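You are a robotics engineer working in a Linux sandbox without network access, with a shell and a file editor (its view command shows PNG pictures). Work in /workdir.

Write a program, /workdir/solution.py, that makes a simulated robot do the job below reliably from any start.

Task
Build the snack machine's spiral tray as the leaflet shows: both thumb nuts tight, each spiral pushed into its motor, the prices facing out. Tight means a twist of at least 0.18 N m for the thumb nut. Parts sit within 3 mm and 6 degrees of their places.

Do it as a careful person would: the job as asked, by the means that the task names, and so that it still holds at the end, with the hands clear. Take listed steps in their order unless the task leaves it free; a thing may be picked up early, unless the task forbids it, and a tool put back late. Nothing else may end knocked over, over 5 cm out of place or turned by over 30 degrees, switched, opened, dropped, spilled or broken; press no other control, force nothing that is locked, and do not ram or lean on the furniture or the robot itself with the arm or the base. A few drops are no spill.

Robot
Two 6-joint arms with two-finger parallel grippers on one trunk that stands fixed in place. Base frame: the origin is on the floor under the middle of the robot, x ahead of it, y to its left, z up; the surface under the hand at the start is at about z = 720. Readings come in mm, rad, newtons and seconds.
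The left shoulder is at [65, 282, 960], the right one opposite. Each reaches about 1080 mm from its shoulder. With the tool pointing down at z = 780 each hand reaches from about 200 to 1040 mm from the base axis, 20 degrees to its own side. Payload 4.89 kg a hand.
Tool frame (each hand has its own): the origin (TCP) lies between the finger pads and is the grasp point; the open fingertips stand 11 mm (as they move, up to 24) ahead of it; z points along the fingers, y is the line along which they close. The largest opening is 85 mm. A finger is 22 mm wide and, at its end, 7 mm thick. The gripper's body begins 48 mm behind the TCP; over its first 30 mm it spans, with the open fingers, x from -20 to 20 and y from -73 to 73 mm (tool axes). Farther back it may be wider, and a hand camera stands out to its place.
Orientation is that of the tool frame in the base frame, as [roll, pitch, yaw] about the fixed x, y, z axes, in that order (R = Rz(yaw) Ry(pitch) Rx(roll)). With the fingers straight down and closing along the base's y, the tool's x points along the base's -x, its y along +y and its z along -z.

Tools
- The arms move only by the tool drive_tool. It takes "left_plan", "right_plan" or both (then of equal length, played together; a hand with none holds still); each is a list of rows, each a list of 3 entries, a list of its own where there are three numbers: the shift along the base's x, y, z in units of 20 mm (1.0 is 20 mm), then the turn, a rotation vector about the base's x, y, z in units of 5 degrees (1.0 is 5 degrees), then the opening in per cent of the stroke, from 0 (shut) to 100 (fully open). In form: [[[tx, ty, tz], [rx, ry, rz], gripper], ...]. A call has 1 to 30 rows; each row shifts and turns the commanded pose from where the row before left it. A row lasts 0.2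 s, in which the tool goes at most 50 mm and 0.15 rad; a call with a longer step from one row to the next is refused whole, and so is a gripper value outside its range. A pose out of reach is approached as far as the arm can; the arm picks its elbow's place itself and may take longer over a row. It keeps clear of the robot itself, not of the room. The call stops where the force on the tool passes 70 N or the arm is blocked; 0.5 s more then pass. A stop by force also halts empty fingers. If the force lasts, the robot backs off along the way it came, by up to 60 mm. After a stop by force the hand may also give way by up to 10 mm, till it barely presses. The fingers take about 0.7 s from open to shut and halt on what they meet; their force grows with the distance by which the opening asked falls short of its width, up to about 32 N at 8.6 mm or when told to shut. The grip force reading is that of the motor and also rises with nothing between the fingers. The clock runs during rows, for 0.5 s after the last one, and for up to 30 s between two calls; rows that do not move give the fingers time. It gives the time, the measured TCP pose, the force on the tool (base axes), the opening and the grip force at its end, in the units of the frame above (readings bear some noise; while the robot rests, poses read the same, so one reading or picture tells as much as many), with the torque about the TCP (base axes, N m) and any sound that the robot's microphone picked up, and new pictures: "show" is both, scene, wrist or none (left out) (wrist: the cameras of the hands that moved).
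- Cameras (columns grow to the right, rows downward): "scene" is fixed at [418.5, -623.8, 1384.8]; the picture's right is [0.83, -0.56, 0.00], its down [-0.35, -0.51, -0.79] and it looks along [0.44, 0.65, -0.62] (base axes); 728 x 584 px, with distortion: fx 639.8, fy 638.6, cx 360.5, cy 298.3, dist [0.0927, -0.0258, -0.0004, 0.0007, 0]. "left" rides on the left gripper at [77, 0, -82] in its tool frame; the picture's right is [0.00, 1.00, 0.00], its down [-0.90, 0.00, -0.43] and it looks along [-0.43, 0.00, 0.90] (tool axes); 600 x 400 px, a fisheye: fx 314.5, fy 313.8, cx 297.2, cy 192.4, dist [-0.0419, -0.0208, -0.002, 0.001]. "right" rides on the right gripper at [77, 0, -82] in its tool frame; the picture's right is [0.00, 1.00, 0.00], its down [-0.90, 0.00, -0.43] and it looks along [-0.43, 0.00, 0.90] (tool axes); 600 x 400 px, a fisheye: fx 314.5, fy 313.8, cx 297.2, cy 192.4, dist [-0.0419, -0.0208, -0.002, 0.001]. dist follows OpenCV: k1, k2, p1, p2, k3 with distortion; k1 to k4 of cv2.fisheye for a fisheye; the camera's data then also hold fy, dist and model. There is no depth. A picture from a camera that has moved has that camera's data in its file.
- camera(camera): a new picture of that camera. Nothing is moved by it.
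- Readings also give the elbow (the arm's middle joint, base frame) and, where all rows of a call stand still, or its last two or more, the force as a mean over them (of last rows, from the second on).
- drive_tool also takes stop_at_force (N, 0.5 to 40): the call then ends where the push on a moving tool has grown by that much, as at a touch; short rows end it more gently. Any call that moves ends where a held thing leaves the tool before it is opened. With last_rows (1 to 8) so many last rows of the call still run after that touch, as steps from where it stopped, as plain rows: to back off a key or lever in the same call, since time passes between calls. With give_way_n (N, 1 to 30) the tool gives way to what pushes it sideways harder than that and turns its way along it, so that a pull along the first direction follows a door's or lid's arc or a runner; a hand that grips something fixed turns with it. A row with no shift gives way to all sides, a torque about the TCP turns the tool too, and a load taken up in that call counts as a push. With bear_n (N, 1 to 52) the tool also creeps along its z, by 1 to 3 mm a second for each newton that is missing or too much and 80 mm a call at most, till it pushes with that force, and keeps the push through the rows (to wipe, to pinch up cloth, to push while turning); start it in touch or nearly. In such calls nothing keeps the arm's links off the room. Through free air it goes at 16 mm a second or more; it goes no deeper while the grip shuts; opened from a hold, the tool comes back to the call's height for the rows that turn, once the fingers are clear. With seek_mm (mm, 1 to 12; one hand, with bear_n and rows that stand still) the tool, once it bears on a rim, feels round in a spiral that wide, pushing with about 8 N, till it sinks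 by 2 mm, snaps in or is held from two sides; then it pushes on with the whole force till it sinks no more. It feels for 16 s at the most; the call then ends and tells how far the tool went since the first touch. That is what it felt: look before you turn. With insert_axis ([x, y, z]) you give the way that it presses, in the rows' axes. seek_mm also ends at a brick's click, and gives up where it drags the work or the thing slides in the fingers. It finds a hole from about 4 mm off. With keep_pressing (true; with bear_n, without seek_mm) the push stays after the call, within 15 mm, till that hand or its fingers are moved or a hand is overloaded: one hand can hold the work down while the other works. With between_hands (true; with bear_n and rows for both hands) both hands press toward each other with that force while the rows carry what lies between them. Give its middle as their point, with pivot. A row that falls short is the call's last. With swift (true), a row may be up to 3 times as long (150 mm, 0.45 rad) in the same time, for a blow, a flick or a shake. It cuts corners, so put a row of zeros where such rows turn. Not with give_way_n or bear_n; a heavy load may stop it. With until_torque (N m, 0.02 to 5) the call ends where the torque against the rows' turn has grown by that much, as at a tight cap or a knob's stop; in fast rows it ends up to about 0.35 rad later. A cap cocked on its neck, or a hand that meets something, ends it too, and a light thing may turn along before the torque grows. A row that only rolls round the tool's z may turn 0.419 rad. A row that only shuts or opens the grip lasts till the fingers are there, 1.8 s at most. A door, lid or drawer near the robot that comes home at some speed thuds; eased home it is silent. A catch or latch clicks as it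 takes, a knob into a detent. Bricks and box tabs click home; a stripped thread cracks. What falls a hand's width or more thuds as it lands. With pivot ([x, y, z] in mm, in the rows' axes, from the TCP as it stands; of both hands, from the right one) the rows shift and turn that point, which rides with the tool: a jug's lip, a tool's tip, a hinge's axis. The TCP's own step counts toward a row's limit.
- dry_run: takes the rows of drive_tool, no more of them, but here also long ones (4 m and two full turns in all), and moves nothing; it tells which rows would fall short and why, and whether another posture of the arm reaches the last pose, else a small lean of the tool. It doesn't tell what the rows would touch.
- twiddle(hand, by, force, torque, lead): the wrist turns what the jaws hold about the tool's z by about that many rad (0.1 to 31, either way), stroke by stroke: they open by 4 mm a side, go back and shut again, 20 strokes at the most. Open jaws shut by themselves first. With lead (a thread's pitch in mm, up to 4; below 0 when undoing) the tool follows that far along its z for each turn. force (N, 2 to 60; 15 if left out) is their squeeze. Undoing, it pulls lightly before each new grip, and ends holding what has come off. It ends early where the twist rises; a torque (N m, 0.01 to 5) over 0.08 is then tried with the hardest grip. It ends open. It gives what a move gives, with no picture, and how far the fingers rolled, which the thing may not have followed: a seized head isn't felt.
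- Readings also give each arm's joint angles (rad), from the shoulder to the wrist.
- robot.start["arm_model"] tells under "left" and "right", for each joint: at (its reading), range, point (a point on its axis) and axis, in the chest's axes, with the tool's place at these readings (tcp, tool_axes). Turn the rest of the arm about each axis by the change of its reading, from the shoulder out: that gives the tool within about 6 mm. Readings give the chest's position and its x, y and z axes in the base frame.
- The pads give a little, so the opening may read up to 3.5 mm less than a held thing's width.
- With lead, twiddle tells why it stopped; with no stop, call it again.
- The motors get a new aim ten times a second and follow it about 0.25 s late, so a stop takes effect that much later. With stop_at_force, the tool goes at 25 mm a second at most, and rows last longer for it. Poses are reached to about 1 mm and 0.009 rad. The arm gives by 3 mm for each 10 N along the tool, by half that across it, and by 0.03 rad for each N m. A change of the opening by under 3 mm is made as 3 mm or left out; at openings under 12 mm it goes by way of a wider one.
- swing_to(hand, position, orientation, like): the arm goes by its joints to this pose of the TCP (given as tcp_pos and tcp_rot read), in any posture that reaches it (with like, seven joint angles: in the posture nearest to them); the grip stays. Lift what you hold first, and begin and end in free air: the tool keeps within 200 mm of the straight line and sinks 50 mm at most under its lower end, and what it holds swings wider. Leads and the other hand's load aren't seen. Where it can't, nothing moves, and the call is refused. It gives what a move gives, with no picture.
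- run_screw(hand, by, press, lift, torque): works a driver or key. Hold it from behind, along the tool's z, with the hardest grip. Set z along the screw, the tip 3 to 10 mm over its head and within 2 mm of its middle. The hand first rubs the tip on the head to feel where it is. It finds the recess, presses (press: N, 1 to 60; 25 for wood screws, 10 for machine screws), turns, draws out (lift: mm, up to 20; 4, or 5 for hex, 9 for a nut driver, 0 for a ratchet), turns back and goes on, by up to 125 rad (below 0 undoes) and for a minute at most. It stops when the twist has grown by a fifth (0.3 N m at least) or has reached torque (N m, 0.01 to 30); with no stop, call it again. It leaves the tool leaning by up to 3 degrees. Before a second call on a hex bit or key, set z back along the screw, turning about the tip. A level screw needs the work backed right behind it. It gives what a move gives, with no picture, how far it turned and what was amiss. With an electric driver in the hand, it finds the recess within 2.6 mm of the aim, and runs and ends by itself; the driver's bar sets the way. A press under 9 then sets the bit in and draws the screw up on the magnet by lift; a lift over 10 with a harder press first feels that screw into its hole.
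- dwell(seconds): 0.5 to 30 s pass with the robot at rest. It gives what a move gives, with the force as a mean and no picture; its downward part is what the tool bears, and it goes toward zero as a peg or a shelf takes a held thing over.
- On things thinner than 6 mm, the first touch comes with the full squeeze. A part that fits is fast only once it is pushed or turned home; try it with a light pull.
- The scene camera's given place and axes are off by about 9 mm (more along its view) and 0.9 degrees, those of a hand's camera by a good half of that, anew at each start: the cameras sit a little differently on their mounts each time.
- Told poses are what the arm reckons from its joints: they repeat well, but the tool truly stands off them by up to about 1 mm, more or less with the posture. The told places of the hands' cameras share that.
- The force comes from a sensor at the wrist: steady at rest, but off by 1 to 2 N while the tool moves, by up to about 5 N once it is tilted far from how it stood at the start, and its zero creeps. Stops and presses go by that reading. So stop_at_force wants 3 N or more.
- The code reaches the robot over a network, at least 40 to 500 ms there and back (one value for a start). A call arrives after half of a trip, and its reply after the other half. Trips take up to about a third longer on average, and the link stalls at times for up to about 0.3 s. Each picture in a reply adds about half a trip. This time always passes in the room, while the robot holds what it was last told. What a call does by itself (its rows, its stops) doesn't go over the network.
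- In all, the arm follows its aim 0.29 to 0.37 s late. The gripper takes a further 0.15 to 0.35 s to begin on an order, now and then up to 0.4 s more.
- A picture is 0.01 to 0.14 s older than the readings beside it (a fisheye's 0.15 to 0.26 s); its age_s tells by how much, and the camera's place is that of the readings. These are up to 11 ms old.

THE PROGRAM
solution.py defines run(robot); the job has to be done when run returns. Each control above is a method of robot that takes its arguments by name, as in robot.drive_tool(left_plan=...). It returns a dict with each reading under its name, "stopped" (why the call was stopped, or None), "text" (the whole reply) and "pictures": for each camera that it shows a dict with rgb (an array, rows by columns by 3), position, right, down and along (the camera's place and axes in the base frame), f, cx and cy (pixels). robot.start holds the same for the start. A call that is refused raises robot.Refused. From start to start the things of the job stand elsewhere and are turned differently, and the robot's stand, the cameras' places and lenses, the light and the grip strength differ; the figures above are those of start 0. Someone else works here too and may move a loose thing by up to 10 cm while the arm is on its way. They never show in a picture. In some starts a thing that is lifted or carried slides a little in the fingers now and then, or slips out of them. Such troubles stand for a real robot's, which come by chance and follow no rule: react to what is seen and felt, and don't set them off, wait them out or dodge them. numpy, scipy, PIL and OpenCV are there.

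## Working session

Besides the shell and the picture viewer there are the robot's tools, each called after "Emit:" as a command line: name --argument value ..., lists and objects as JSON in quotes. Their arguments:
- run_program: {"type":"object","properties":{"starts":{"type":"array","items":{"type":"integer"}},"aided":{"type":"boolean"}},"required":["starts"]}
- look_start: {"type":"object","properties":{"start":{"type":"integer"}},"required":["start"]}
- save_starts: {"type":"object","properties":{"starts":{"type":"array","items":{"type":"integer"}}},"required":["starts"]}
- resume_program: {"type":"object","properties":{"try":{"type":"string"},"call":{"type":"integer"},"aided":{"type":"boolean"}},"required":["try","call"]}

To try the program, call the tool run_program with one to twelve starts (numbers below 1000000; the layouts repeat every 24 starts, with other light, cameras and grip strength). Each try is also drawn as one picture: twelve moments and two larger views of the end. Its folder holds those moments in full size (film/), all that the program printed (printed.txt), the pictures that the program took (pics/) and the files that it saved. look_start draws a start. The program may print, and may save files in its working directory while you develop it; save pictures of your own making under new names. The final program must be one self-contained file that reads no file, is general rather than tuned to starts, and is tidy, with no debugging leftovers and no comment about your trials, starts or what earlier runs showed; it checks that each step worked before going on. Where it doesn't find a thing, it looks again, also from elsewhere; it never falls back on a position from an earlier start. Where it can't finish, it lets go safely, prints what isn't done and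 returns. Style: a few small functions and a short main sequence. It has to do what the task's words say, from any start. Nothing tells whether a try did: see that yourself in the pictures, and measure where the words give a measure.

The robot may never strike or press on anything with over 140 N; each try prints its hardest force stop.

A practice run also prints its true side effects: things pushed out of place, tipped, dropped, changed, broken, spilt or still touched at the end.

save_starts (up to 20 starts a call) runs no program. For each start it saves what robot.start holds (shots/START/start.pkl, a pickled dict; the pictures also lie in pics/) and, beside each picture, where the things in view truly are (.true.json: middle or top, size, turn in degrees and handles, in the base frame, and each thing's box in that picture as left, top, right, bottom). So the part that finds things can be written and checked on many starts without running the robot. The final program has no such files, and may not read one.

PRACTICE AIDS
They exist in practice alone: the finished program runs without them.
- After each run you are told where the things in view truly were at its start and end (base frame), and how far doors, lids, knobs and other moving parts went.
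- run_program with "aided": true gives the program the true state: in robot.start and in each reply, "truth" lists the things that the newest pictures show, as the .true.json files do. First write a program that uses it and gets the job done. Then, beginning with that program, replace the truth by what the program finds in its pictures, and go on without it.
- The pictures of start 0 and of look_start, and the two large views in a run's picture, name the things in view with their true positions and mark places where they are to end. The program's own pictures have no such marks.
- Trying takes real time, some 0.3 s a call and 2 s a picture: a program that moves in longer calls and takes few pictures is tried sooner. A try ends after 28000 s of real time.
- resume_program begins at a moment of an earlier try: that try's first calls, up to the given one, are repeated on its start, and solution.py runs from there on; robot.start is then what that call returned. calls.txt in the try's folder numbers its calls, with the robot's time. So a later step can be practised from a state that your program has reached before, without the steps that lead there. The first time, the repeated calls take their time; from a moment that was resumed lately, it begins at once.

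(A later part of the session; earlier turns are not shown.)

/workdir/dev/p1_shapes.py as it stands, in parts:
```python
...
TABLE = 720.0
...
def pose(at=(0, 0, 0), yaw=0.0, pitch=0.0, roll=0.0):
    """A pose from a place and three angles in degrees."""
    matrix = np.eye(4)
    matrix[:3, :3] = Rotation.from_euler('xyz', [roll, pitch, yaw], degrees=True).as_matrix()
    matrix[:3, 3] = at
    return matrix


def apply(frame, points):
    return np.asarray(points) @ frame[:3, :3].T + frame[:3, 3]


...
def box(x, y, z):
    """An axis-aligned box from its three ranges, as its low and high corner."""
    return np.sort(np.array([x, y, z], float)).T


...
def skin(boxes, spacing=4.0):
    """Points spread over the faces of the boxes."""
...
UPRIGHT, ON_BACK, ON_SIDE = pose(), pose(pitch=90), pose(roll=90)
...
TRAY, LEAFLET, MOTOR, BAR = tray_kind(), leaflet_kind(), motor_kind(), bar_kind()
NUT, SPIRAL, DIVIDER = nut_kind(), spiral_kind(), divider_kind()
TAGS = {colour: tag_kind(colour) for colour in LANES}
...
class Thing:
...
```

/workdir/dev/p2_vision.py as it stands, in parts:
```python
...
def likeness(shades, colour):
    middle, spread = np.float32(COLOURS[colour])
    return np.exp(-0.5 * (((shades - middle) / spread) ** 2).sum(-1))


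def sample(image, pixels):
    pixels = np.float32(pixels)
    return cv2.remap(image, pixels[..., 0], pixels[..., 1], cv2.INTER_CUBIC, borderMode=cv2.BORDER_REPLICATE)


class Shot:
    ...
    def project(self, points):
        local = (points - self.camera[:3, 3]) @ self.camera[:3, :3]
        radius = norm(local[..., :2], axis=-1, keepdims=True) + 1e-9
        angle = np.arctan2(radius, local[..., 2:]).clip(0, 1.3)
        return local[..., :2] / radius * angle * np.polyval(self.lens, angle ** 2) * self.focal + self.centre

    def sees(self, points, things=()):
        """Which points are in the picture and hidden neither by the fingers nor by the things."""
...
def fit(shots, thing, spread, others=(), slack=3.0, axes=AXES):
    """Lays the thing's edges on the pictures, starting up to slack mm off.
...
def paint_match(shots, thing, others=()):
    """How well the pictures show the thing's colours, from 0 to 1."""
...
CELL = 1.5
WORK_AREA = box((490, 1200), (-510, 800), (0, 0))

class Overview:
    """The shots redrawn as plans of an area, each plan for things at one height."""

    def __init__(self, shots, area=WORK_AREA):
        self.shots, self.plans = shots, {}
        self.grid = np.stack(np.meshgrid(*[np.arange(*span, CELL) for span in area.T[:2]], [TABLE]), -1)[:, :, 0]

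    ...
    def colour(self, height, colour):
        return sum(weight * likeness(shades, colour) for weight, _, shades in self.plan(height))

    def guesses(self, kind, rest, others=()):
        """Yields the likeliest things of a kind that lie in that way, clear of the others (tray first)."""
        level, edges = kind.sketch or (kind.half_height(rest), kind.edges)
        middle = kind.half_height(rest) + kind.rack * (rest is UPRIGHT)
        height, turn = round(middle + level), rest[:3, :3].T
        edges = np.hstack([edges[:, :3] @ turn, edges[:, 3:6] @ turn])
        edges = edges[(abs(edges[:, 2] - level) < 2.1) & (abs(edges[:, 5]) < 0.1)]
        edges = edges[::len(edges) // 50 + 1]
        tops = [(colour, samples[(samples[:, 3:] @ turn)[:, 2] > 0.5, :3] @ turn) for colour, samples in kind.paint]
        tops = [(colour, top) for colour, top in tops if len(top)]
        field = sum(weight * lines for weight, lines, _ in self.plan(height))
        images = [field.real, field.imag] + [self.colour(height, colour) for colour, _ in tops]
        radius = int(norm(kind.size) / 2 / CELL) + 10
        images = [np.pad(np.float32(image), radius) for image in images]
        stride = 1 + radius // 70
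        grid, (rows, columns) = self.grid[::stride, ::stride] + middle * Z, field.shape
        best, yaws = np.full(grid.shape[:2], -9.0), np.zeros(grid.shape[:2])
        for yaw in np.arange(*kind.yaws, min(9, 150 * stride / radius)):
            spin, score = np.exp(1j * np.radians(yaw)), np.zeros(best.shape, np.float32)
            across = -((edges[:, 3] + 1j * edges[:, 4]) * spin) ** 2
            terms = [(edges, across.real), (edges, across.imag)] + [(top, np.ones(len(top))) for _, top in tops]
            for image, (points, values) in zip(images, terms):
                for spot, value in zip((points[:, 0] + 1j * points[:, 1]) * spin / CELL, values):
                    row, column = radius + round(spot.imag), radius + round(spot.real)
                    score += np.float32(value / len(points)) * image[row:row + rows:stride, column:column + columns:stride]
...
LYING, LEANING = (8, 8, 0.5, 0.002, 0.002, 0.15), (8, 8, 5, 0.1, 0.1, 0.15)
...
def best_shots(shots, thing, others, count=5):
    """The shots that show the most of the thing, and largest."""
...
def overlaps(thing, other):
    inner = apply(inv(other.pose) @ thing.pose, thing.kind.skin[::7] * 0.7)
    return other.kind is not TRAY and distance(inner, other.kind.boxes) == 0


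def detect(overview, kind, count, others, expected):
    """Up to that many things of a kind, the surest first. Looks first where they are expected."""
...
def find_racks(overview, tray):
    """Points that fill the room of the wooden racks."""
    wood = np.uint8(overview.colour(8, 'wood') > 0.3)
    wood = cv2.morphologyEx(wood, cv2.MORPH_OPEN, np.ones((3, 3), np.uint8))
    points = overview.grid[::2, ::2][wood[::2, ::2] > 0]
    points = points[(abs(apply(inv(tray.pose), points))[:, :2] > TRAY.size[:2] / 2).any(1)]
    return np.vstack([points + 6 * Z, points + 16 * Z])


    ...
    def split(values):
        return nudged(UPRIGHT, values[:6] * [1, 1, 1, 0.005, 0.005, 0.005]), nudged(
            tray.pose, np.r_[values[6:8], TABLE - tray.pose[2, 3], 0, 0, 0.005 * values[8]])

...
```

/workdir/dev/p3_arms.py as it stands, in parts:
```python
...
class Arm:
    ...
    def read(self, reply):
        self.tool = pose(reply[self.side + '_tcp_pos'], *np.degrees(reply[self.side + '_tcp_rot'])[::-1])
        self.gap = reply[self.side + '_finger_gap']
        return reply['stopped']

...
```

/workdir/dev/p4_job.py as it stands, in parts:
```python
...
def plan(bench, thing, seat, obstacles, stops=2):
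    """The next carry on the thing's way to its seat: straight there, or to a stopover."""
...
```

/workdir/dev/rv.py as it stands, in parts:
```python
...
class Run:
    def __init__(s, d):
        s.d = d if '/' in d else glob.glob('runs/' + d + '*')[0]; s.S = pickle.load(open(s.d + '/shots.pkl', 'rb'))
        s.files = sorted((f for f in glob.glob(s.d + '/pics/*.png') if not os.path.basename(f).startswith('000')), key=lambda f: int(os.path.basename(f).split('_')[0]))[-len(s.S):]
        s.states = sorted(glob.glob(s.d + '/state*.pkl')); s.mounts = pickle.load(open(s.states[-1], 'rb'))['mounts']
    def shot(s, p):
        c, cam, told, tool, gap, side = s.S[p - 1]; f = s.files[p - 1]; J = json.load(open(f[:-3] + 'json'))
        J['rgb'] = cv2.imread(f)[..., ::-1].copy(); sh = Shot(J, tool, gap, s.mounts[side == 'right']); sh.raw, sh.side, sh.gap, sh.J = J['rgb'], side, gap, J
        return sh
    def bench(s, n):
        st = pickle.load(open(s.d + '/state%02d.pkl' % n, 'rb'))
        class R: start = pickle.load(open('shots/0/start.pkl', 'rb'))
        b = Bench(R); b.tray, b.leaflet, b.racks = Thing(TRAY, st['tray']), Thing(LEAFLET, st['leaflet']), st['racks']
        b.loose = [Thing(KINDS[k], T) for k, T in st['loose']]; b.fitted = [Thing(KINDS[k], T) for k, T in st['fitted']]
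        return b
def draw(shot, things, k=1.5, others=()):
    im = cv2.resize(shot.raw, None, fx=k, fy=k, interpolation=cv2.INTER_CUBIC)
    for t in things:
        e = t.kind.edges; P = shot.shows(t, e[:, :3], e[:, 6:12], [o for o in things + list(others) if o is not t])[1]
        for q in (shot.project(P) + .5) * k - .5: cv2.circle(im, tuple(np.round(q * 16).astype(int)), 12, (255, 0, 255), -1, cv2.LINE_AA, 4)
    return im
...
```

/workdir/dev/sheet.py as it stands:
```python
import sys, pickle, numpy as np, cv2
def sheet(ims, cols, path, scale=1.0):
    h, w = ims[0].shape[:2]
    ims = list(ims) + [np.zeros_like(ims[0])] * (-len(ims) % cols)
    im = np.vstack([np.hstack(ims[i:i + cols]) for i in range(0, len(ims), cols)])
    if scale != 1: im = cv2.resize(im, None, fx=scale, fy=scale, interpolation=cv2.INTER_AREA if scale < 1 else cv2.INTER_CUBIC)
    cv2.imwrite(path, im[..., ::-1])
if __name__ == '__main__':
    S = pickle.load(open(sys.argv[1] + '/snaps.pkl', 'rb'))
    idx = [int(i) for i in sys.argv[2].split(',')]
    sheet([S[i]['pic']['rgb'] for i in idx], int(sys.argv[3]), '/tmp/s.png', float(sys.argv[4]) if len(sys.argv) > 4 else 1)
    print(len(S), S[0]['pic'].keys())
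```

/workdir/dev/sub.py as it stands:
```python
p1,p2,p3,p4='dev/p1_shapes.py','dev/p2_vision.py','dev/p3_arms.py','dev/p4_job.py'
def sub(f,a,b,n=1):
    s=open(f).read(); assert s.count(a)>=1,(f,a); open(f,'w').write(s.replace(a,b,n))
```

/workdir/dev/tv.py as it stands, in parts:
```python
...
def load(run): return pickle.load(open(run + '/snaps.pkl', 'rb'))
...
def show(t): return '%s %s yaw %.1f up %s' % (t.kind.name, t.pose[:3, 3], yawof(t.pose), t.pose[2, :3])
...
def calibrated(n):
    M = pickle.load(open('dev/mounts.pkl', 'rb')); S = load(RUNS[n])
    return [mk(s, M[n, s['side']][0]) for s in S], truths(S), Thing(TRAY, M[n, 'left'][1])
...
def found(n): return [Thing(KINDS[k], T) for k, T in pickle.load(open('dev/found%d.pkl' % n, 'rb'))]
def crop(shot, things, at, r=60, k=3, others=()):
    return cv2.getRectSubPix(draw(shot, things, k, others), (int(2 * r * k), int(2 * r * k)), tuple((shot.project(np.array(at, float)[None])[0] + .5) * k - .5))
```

```bash
cd /workdir; tail -qn1 runs/020_start{1,4,9,10,13}/printed.txt | cut -c1-100; awk '$1>=502 && $1<=790' runs/020_start19/printed.txt | grep -v 'settle\| tray ' | cut -c1-170; grep -B1 -A14 ' survey' runs/020_start19/printed.txt | grep 'motor\[' | head -8; cat dev/tv.py; cat > /tmp/v.py <<'E'
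exec(open('dev/rv.py').read())
import resource
R=Run('020_start19'); b=R.bench(0)
shots=[R.shot(p) for p in range(1,20)]
ov=Overview(shots); t0=time.time()
for h in (8,12,15,31,40): ov.plan(h)
print('5 plans',time.time()-t0,'s, MB',resource.getrusage(0).ru_maxrss/1000)
b=R.bench(9); t=[t for t in b.loose if t.kind is SPIRAL and t.pose[0,3]<900][0]
ims=[draw(R.shot(p),[t],1) for p in (132,133,52,69,70,87)]
sheet(ims,2,'/tmp/s.png')
E
python /tmp/v.py
```

```text
  82 c40 p19 tray tra 0.74 [ 0.1  0.  -0.1  0.  -0.1 -0. ]; tra 0.74 [ 0.1  0.  -0.1  0.  -0.1 -0. ]
  67 c40 p19 tray tra 0.89 [ 0.1 -0.1  0.2 -0.1 -0.  -0.1]; tra 0.89 [ 0.1 -0.1  0.2 -0.1 -0.  -0.1]
  73 c40 p19 tray tra 0.80 [-0.4 -0.4 -0.1  0.1 -0.   0. ]; tra 0.80 [-0.4 -0.4 -0.1  0.1 -0.  -0. ]
  70 c40 p19 tray tra 0.76 [ 0.1 -0.3 -0.2 -0.1 -0.  -0. ]; tra 0.76 [ 0.1 -0.3 -0.1 -0.1 -0.  -0. ]
  78 c40 p19 tray tra 0.86 [-0.3  0.1  0.5  0.   0.   0. ]; tra 0.86 [-0.4  0.1  0.5  0.   0.   0. ]
 502 c174 p51 examine (motor[ 839.1 -309.2  747.6] y-49.2 up1.00, 0.64) moved [ 0.2  0.7 -0.1 -0.   0.  -0.5]
 502 c174 p51 plan hop 1.0 right w28 goal[  95.  -112.5   34. ] y0 tilt 0 at [ 0.  -0.  25.5] 
 507 c176 p52 motor above 0.66 [-0.4 -0.2  0.   0.  -0.  -0.1]
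 518 c181 p52 feel [ -0.   -0.  -31.9] left -0.4 F [-0.4  0.2  0.8] M [-1. -5.  1.] gap 36.8 
 520 c182 p52 jaws gap 28.1 F [-0.6  0.5  0.7] 
 522 c183 p52 read stopped in row 5 (right hand): the held thing left the tool; the commanded pose is now the  
 597 c217 p67 survey 
 597 c217 p67 === install motor [  95.  -112.5   34. ]
 620 c221 p69 examine (motor[ 792.3 -347.2  742.7] y-50.7 up-0.00, 0.64) moved [ 0.1  0.4 -0.1 -0.  -0.1  0.1]
 620 c221 p69 plan hop 4.5 right w28 goal[  95.  -112.5   34. ] y0 tilt 45 at [ 0.1 21.5 20.3] 
 625 c223 p70 motor above 0.11 [ 0.9  0.4 -0.   0.   0.  -0.2]
 701 c257 p85 survey 
 701 c257 p85 === install motor [  95.  -112.5   34. ]
 724 c261 p87 examine (motor[ 711.8 -366.1  742.6] y-52.8 up-0.00, 0.65) moved [-0.1  0.3 -0.2 -0.  -0.1  0.5]
 724 c261 p87 plan hop 4.5 right w28 goal[  95.  -112.5   34. ] y0 tilt 45 at [ 0.  21.5 20.3] 
 729 c263 p88 motor above 0.60 [-1.1 -1.1  0.   0.  -0.  -0.4]
 742 c269 p88 feel [ -0.  -0. -32.] left -0.5 F [-1.2  1.7  0.1] M [-15. -14. -21.] gap 36.8 
 744 c270 p88 jaws gap 28.1 F [-1.4  1.7  0. ] 
 753 c273 p89 sight mot 0.47 [-0.1  0.4 -0.  -0.   0.   0. ]; mot 0.60 [-2.1  0.3  0.2 -0.  -4.6  0. ]; ..12..; tra 0.71 [-0.   1.8 -0.6 -0.   0.  -0.9] 
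 757 c275 p90 sight mot 0.58 [ 0.  -0.1  0.  -0.  -0.   0. ]; mot 0.64 [ 2.   0.   0.1 -0.   7.4  0. ]; tra 0.76 [-0.1 -0.3 -0.  -0.  -0.  -0. ]; tra 0.72 [ 0.2 -0.1 -0.3
 770 c281 p90 feel [ -0.   -0.  -22.2] left 6.4 F [-1.6  2.  -0.9] M [-11. -17. -10.] gap 28.1 
 788 c287 p92 examine (motor[598.7 293.6 753.2] y-177.3 up1.00, 0.56) moved [-0.2  0.5 -0.4  0.  -0.   0.4]
 788 c287 p92 === install bar [95.  0. 68.]
    motor[ 838.9 -309.9  747.7] y-48.7 up1.00
    motor[ 749.5 -266.   747.7] y176.4 up1.00
    motor[ 837.2 -138.9  747.6] y-139.7 up1.00
    motor[746.8 -57.1 747.7] y7.3 up1.00
    motor[ 792.2 -347.6  742.8] y-50.8 up0.00
    motor[ 711.9 -366.4  742.9] y-53.4 up-0.00
import sys, glob, pickle, json, time
sys.path.insert(0, 'dev')
exec(open('dev/p1_shapes.py').read() + open('dev/p2_vision.py').read())
from sheet import sheet
np.set_printoptions(precision=2, suppress=True, linewidth=170)
RUNS = {0: 'runs/006_start0', **{int(d.split('start')[1]): d for d in glob.glob('runs/007*')}}
def mk(s, mount=np.eye(4)):
    T = np.eye(4); T[:3, :3], T[:3, 3] = s['R'], s['p']
    sh = Shot(s['pic'], T, s['gap'], mount); sh.side, sh.name, sh.raw, sh.snap = s['side'], s['name'], s['pic']['rgb'], s
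    return sh
def load(run): return pickle.load(open(run + '/snaps.pkl', 'rb'))
KN = {'spiral tray': TRAY, 'spiral motor': MOTOR, 'clamp bar': BAR, 'wire spiral': SPIRAL, 'lane divider': DIVIDER, **{c + ' price tag': k for c, k in TAGS.items()}}
def truths(snaps):
    out = []
    for s in snaps:
        for t in s['truth'] or []:
            if t['name'] not in KN: continue
            k = KN[t['name']]; T = pose(t['centre'], t['yaw'] + 90)
            if k is TRAY: T = pose([*t['centre'][:2], 720], t['yaw'] + 90) 
            if k is SPIRAL: T = T @ pose((-7.5, 0, 0))
            if not any(o.kind is k and norm(o.pose[:3, 3] - T[:3, 3]) < 8 for o in out): out.append(Thing(k, T))
    return out
def yawof(T): return np.degrees(np.arctan2(T[1, 0], T[0, 0]))
def show(t): return '%s %s yaw %.1f up %s' % (t.kind.name, t.pose[:3, 3], yawof(t.pose), t.pose[2, :3])
def draw(shot, things, k=1.5, others=()):
    im = cv2.resize(shot.raw, None, fx=k, fy=k, interpolation=cv2.INTER_CUBIC)
    for t in things:
        e = t.kind.edges; P = shot.shows(t, e[:, :3], e[:, 6:12], [o for o in things + list(others) if o is not t])[1]
        for q in (shot.project(P) + .5) * k - .5: cv2.circle(im, tuple(np.round(q * 16).astype(int)), 12, (255, 0, 255), -1, cv2.LINE_AA, 4)
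    return im
def calibrated(n):
    M = pickle.load(open('dev/mounts.pkl', 'rb')); S = load(RUNS[n])
    return [mk(s, M[n, s['side']][0]) for s in S], truths(S), Thing(TRAY, M[n, 'left'][1])
KINDS = {k.name: k for k in [TRAY, LEAFLET, MOTOR, BAR, NUT, SPIRAL, DIVIDER, *TAGS.values()]}
def found(n): return [Thing(KINDS[k], T) for k, T in pickle.load(open('dev/found%d.pkl' % n, 'rb'))]
def crop(shot, things, at, r=60, k=3, others=()):
    return cv2.getRectSubPix(draw(shot, things, k, others), (int(2 * r * k), int(2 * r * k)), tuple((shot.project(np.array(at, float)[None])[0] + .5) * k - .5))
5 plans 6.20160436630249 s, MB 1277.3
```

View /tmp/s.png

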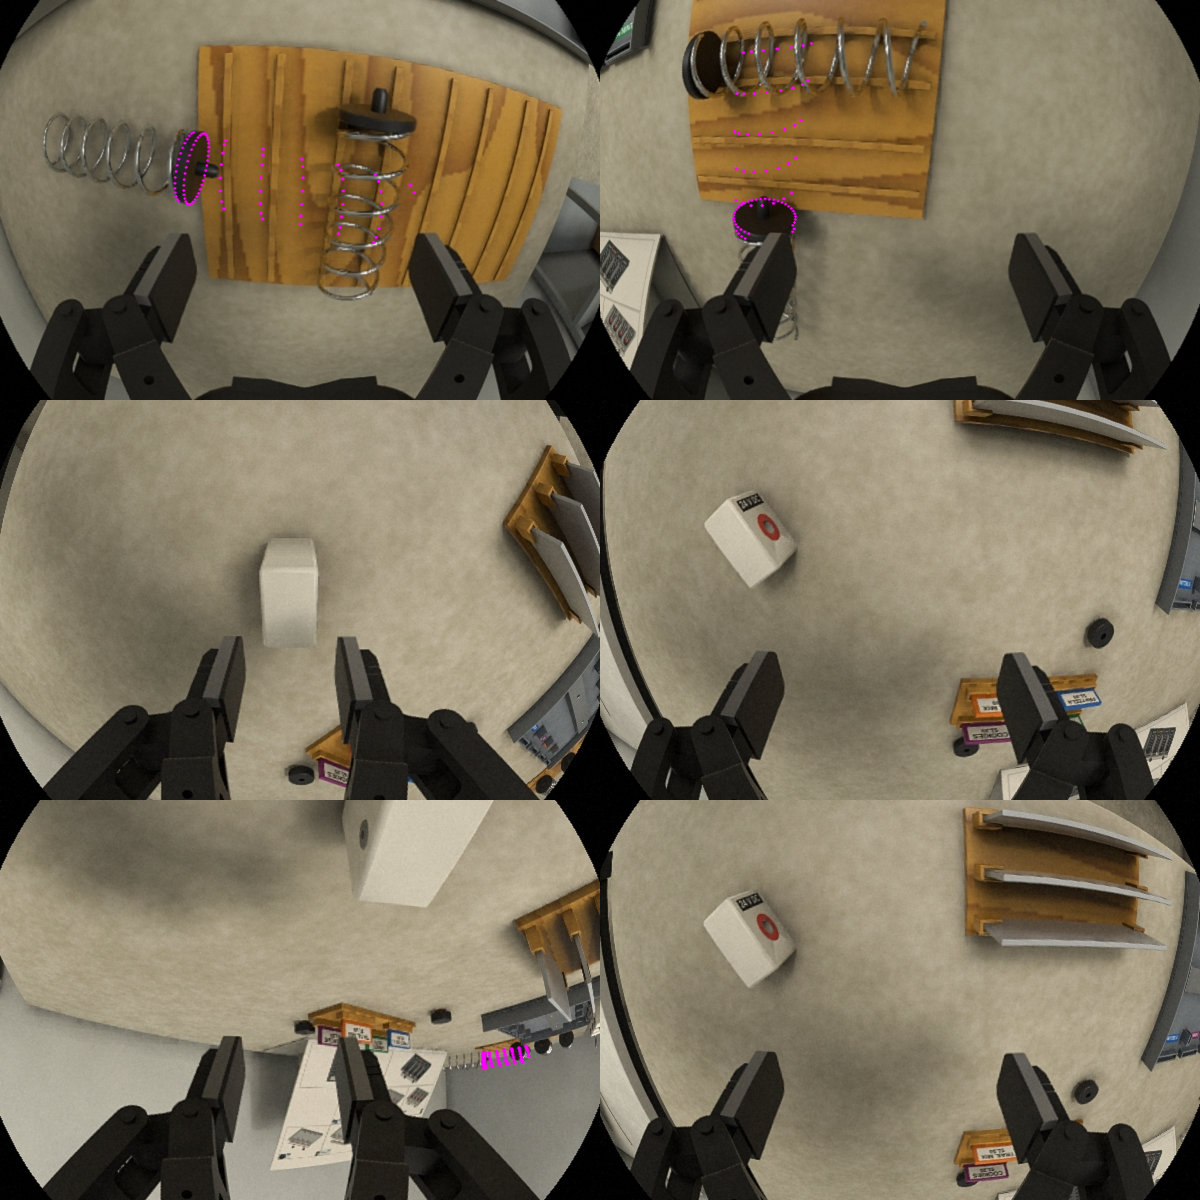

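```bash
cd /workdir
python - <<'E'
exec(open('dev/sub.py').read())
s=open(p2).read()
a,b=s.index('    def __init__(self, shots, area=WORK_AREA):'),s.index('    def guesses(')
s=s[:a]+'''    def __init__(self, shots):
        self.shots = shots
        self.grid = np.stack(np.meshgrid(*[np.arange(*span, CELL) for span in WORK_AREA], [TABLE]), -1)[:, :, 0]

    def plan(self, height, colours):
        """Images at that height: two of edges (with their direction doubled) and one for each colour."""
        coarse, sums = self.grid[::4, ::4] + height * Z, np.zeros((3 + len(colours), *self.grid.shape[:2]), np.float32)
        for shot in self.shots:
            rays = shot.camera[:3, 3] - coarse
            weight = shot.sees(coarse.reshape(-1, 3)).reshape(coarse.shape[:2]) * (200 * rays[..., 2] / (rays ** 2).sum(2)) ** 2
            left, top, width, depth = 4 * np.array(cv2.boundingRect(np.uint8(weight > 0.03)))
            part = sums[:, top:top + depth, left:left + width]
            if part.size:
                enlarge = np.array([[4, 0, -left], [0, 4, -top]], float)
                weight, pixels = (cv2.warpAffine(np.float32(image), enlarge, part.shape[:0:-1], borderMode=cv2.BORDER_REPLICATE)
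                                  for image in (weight, shot.project(coarse)))
                tone, shades = np.log(sample(shot.rgb, pixels).clip(0) + 60), sample(shot.shades, pixels)
                slope = cv2.Sobel(tone, -1, 1, 0, scale=0.125) + 1j * cv2.Sobel(tone, -1, 0, 1, scale=0.125)
                edges = np.einsum('ijk,ijk->ij', slope, slope)
                edges /= abs(edges) + 0.03 ** 2
                part += weight * np.stack([np.ones_like(weight), edges.real, edges.imag] + [likeness(shades, c) for c in colours])
        return sums[1:] / (sums[0] + 0.02)

'''+s[b:]
open(p2,'w').write(s)
sub(p2,"WORK_AREA = box((490, 1200), (-510, 800), (0, 0))","WORK_AREA = (490, 1200), (-510, 800)")
sub(p2,'''        field = sum(weight * lines for weight, lines, _ in self.plan(height))
        images = [field.real, field.imag] + [self.colour(height, colour) for colour, _ in tops]
        radius = int(norm(kind.size) / 2 / CELL) + 10
        images = [np.pad(np.float32(image), radius) for image in images]
        stride = 1 + radius // 70
        grid, (rows, columns) = self.grid[::stride, ::stride] + middle * Z, field.shape
''','''        radius = int(norm(kind.size) / 2 / CELL) + 10
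        images = [np.pad(image, radius) for image in self.plan(height, [colour for colour, _ in tops])]
        stride = 1 + radius // 70
        grid, (rows, columns) = self.grid[::stride, ::stride] + middle * Z, self.grid.shape[:2]
''')
sub(p2,"overview.colour(8, 'wood') > 0.3","overview.plan(8, ['wood'])[2] > 0.3")
sub(p2,'''    inner = apply(inv(other.pose) @ thing.pose, thing.kind.skin[::7] * 0.7)
''','''    core = (thing.kind.size / 2 - 3.5).clip(0)
    inner = apply(inv(other.pose) @ thing.pose, thing.kind.skin[::7].clip(-core, core))
''')
sub(p2,'''    return np.exp(-0.5 * (((shades - middle) / spread) ** 2).sum(-1))''','''    return np.exp((shades - middle) ** 2 @ (-0.5 / spread ** 2))''')
E
cat > dev/t_det.py <<'E'
exec(open('dev/tv.py').read())
import resource
PARTS = {BAR: 1, DIVIDER: 3, **{tag: 1 for tag in TAGS.values()}, MOTOR: 4, NUT: 2, SPIRAL: 4}
_id=identify; L=[]
def identify(*a):
    r=_id(*a); L.append(r); return r
for n in map(int,sys.argv[1:]):
    if n<100: shots,truth,tray=calibrated(n); ref=found(n)
    else:
        exec(open('dev/rv.py').read().split('class Run:')[0].split('exec(')[0]+'class Run:'+open('dev/rv.py').read().split('class Run:')[1].split('def draw')[0])
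        R=Run('020_start19'); shots=[R.shot(p) for p in range(1,20)]; tray=Thing(TRAY,pickle.load(open(R.states[0],'rb'))['tray']); ref=found(19)
    t0=time.process_time(); ov=Overview(shots); things=[tray]+detect(ov,LEAFLET,1,[tray],[]); racks=find_racks(ov,tray); out=[]
    for kind,count in PARTS.items():
        L.clear(); t1=time.process_time(); got=detect(ov,kind,count,things,[]); things+=got
        ok=[min((norm(t.pose[:3,3]-r.pose[:3,3])+30*(t.pose[:3,0]@r.pose[:3,0]<.9)*(kind not in(BAR,DIVIDER,NUT)) for r in ref if r.kind is kind),default=99)<4 for t in got]
        sc=[s for t,s in L if t in got]; fs=[s for t,s in L if not any(norm(t.pose[:3,3]-g.pose[:3,3])<4 for g in got)]
        out.append('%s%s %.2f/%.2f n%d %.0fs'%(kind.name[:3],'' if all(ok) and len(got)==count else '!!!',min(sc,default=0),max(fs,default=0),len(L),time.process_time()-t1))
    print(n,len(things),' '.join(out),'| %.0fs %dMB'%(time.process_time()-t0,resource.getrusage(0).ru_maxrss/1000),flush=True)
E
(python dev/t_det.py 119 0 1 2 3 4 9 > /tmp/a.txt 2>&1 &  python dev/t_det.py 10 11 13 14 16 19 22 > /tmp/b.txt 2>&1; wait); cat /tmp/a.txt /tmp/b.txt
```

```text
119 20 bar 0.71/0.00 n1 1s div 0.65/0.00 n3 2s blu 0.68/0.00 n1 1s pur 0.67/0.00 n1 1s ora 0.66/0.00 n1 1s gre 0.68/0.00 n1 1s mot 0.58/0.00 n4 2s nut 0.65/0.00 n2 1s spi 0.64/0.00 n4 6s | 20s 284MB
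0 20 bar 0.59/0.00 n1 1s div 0.60/0.00 n3 2s blu 0.69/0.00 n1 1s pur 0.65/0.00 n1 1s ora 0.64/0.00 n1 1s gre 0.70/0.00 n1 1s mot 0.58/0.00 n4 2s nut 0.63/0.00 n2 1s spi 0.62/0.00 n4 7s | 20s 415MB
1 20 bar 0.59/0.00 n1 1s div 0.51/0.00 n3 2s blu 0.63/0.00 n1 1s pur 0.59/0.00 n1 1s ora 0.61/0.00 n1 1s gre 0.67/0.00 n1 1s mot 0.49/0.00 n4 2s nut 0.55/0.00 n2 1s spi 0.53/0.00 n4 6s | 20s 419MB
2 20 bar 0.57/0.00 n1 1s div 0.69/0.00 n3 2s blu 0.66/0.00 n1 1s pur 0.64/0.00 n1 1s ora 0.64/0.00 n1 1s gre 0.67/0.00 n1 1s mot 0.61/0.00 n4 2s nut 0.57/0.00 n2 1s spi 0.55/0.00 n4 6s | 19s 419MB
3 20 bar 0.52/0.00 n1 1s div 0.62/0.00 n3 1s blu 0.70/0.00 n1 1s pur 0.68/0.00 n1 1s ora 0.67/0.00 n1 1s gre 0.68/0.00 n1 1s mot 0.55/0.00 n4 2s nut 0.61/0.00 n2 1s spi 0.60/0.00 n4 6s | 19s 419MB
4 20 bar 0.65/0.00 n1 1s div 0.65/0.00 n3 2s blu 0.69/0.00 n1 1s pur 0.68/0.00 n1 1s ora 0.64/0.00 n1 1s gre 0.68/0.00 n1 1s mot 0.64/0.00 n4 2s nut 0.65/0.00 n2 1s spi 0.63/0.44 n5 7s | 21s 419MB
9 20 bar 0.64/0.00 n1 1s div 0.55/0.00 n3 2s blu 0.65/0.00 n1 1s pur 0.65/0.00 n1 1s ora 0.61/0.00 n1 1s gre 0.63/0.00 n1 1s mot 0.55/0.00 n4 2s nut 0.59/0.00 n2 1s spi!!! 0.48/0.00 n4 6s | 19s 419MB
10 20 bar 0.53/0.00 n1 1s div 0.65/0.00 n3 2s blu 0.67/0.00 n1 1s pur 0.64/0.00 n1 1s ora 0.60/0.00 n1 1s gre 0.72/0.00 n1 1s mot 0.52/0.00 n4 2s nut 0.59/0.00 n2 1s spi 0.58/0.00 n4 6s | 19s 283MB
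11 20 bar 0.59/0.00 n1 1s div 0.59/0.00 n3 2s blu 0.67/0.00 n1 1s pur 0.65/0.00 n1 1s ora 0.62/0.00 n1 1s gre 0.70/0.00 n1 1s mot 0.54/0.00 n4 2s nut 0.66/0.00 n2 1s spi 0.65/0.00 n4 6s | 19s 375MB
13 20 bar 0.65/0.00 n1 1s div 0.61/0.00 n3 2s blu 0.70/0.00 n1 1s pur 0.72/0.00 n1 1s ora 0.66/0.00 n1 1s gre 0.71/0.00 n1 1s mot 0.66/0.00 n4 2s nut 0.40/0.38 n12 2s spi 0.63/0.00 n4 6s | 21s 383MB
14 20 bar 0.66/0.00 n1 1s div!!! 0.48/0.00 n3 2s blu 0.68/0.00 n1 1s pur 0.62/0.00 n1 1s ora 0.59/0.00 n1 1s gre 0.69/0.00 n1 1s mot 0.50/0.00 n4 2s nut!!! 0.34/0.34 n12 2s spi 0.64/0.00 n4 6s | 20s 393MB
16 20 bar 0.66/0.00 n1 1s div 0.61/0.00 n3 2s blu 0.64/0.00 n1 1s pur 0.67/0.00 n1 1s ora 0.61/0.00 n1 1s gre 0.65/0.00 n1 1s mot 0.57/0.00 n4 2s nut 0.56/0.00 n2 1s spi 0.58/0.00 n4 6s | 19s 393MB
19 20 bar 0.65/0.00 n1 1s div 0.58/0.00 n3 2s blu 0.71/0.00 n1 1s pur 0.69/0.00 n1 1s ora 0.71/0.00 n1 1s gre 0.68/0.00 n1 1s mot 0.50/0.00 n4 2s nut 0.69/0.00 n2 1s spi 0.65/0.00 n4 6s | 19s 396MB
22 20 bar 0.64/0.00 n1 1s div 0.66/0.00 n3 2s blu 0.62/0.00 n1 1s pur 0.63/0.00 n1 1s ora 0.66/0.00 n1 1s gre 0.65/0.00 n1 1s mot 0.57/0.00 n4 2s nut 0.67/0.00 n2 1s spi 0.59/0.00 n4 6s | 18s 396MB
```

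```bash
cd /workdir; cat > /tmp/v.py <<'E'
exec(open('dev/tv.py').read())
ims=[]
for n,kind in ((9,SPIRAL),(13,NUT),(14,NUT),(14,DIVIDER),(19,SPIRAL),(4,SPIRAL)):
    shots,truth,tray=calibrated(n); ref=found(n); ov=Overview(shots)
    others=[tray]+[t for t in ref if t.kind is not kind and t.kind is not TRAY]
    print(n,kind.name,'ref',[t.pose[:3,3].round(0).tolist() for t in ref if t.kind is kind],'truth',[t.pose[:3,3].round(0).tolist() for t in truth if t.kind is kind])
    for i,g in enumerate(islice(ov.guesses(kind,UPRIGHT,others),7 if kind is SPIRAL else 4)):
        t,s=identify(shots,g,others); bs=best_shots(shots,g,others)
        print('   ',show(t)[:52],'%.2f share %.2f paint %.2f'%(s,fit(bs,t,LYING,others,1)[1],paint_match(bs,t,others)))
        if kind is NUT and i<3: ims+= [crop(sh,[t],t.pose[:3,3],33,3) for sh in bs[-2:]]
sheet(ims,6,'/tmp/s.png')
E
python /tmp/v.py
```

```text
9 spiral ref [[1072.0, 532.0, 746.0], [640.0, 551.0, 751.0], [718.0, 547.0, 750.0], [800.0, 548.0, 751.0]] truth [[641.0, 550.0, 750.0], [721.0, 546.0, 750.0], [801.0, 542.0, 750.0], [1071.0, 533.0, 744.0]]
    spiral [720.79 551.91 751.05] yaw -92.3 up [ 0.01  0 0.48 share 0.56 paint 0.76
    spiral [640.74 550.55 751.14] yaw -92.4 up [-0.   -0 0.57 share 0.65 paint 0.77
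    spiral [722.04 404.68 749.79] yaw 93.3 up [-0.02  1. 0.34 share 0.37 paint 0.81
    spiral [800.55 542.39 751.24] yaw -92.4 up [ 0.   -0 0.54 share 0.67 paint 0.64
    spiral [1071.76  531.92  745.65] yaw -149.7 up [ 0.0 0.55 share 0.62 paint 0.79
    spiral [713.54 405.89 748.08] yaw 86.6 up [-0.01  0. 0.35 share 0.39 paint 0.82
    spiral [799.04 400.87 750.64] yaw 90.6 up [-0.04 -0. 0.33 share 0.38 paint 0.81
13 nut ref [[758.0, -58.0, 727.0], [659.0, 1.0, 727.0]] truth []
    nut [758.14 -58.22 727.46] yaw 0.0 up [0. 0. 1.] 0.61 share 0.80 paint 0.58
    nut [658.61   1.42 727.49] yaw 0.0 up [0. 0. 1.] 0.40 share 0.79 paint 0.26
    nut [758.32 -57.86 727.83] yaw 0.9 up [-0.   -0.37   0.48 share 0.59 paint 0.66
    nut [944.83 110.53 733.23] yaw -0.0 up [0. 0. 1.] 0.35 share 0.44 paint 0.60
14 nut ref [[1008.0, -163.0, 727.0], [590.0, -70.0, 727.0]] truth []
    nut [1008.25 -162.6   727.07] yaw -0.0 up [-0.  0.   0.61 share 0.72 paint 0.73
    nut [589.29 -69.93 727.3 ] yaw -0.0 up [0. 0. 1.] 0.30 share 0.76 paint 0.16
    nut [869.37 189.28 733.64] yaw 0.0 up [0. 0. 1.] 0.34 share 0.40 paint 0.69
    nut [866.88  37.97 729.26] yaw -0.5 up [ 0.02 -0.09  0.34 share 0.44 paint 0.65
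14 divider ref [[586.0, -209.0, 754.0], [654.0, -196.0, 753.0], [620.0, -203.0, 754.0]] truth [[585.0, -208.0, 754.0], [619.0, -202.0, 754.0], [653.0, -195.0, 754.0]]
    divider [ 653.56 -195.7   753.9 ] yaw 101.0 up [-0.  0.61 share 0.73 paint 0.71
    divider [ 619.32 -202.    754.29] yaw 101.0 up [-0.  0.56 share 0.71 paint 0.62
    divider [ 587.18 -218.19  754.31] yaw 101.1 up [-0.  0.48 share 0.59 paint 0.69
    divider [ 646.22 -157.48  754.53] yaw 100.9 up [0. 0 0.41 share 0.57 paint 0.55
19 spiral ref [[674.0, 517.0, 751.0], [1024.0, 482.0, 748.0], [754.0, 518.0, 751.0], [834.0, 519.0, 751.0]] truth [[675.0, 517.0, 750.0], [755.0, 518.0, 750.0], [835.0, 519.0, 750.0], [1024.0, 483.0, 748.0]]
    spiral [754.17 518.12 751.03] yaw -88.9 up [ 0.   -0 0.67 share 0.74 paint 0.84
    spiral [1023.91  482.43  747.63] yaw 174.0 up [ 0.04 0.66 share 0.73 paint 0.81
    spiral [878.52 496.9  752.07] yaw -5.3 up [-0.02 -0. 0.50 share 0.54 paint 0.82
    spiral [673.9  517.03 750.82] yaw -88.5 up [-0.   -0 0.67 share 0.74 paint 0.83
    spiral [756.01 372.52 750.78] yaw 90.3 up [-0.   -0. 0.37 share 0.41 paint 0.84
    spiral [878.61 496.38 751.84] yaw -5.0 up [-0.02 -0. 0.49 share 0.55 paint 0.82
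    spiral [764.46 374.46 749.28] yaw 96.9 up [ 0.01 -0. 0.33 share 0.36 paint 0.84
4 spiral ref [[686.0, 463.0, 750.0], [606.0, 458.0, 750.0], [929.0, 483.0, 748.0], [766.0, 467.0, 750.0]] truth [[606.0, 458.0, 750.0], [686.0, 463.0, 750.0], [766.0, 468.0, 750.0], [929.0, 484.0, 748.0]]
    spiral [692.57 316.61 751.39] yaw 91.6 up [-0.01  0. 0.44 share 0.46 paint 0.95
    spiral [685.57 462.6  750.22] yaw -86.0 up [ 0.01 -0 0.72 share 0.78 paint 0.87
    spiral [765.8  467.44 750.27] yaw -86.2 up [ 0.   -0 0.68 share 0.76 paint 0.78
    spiral [695.29 316.82 751.12] yaw 93.6 up [-0.01  0. 0.46 share 0.46 paint 0.95
    spiral [605.81 457.53 750.05] yaw -85.9 up [ 0.   -0 0.68 share 0.76 paint 0.82
    spiral [776.85 321.4  751.09] yaw 95.0 up [ 0.   -0. 0.45 share 0.45 paint 0.95
    spiral [769.19 322.52 750.85] yaw 89.2 up [-0.   -0. 0.41 share 0.42 paint 0.95
```

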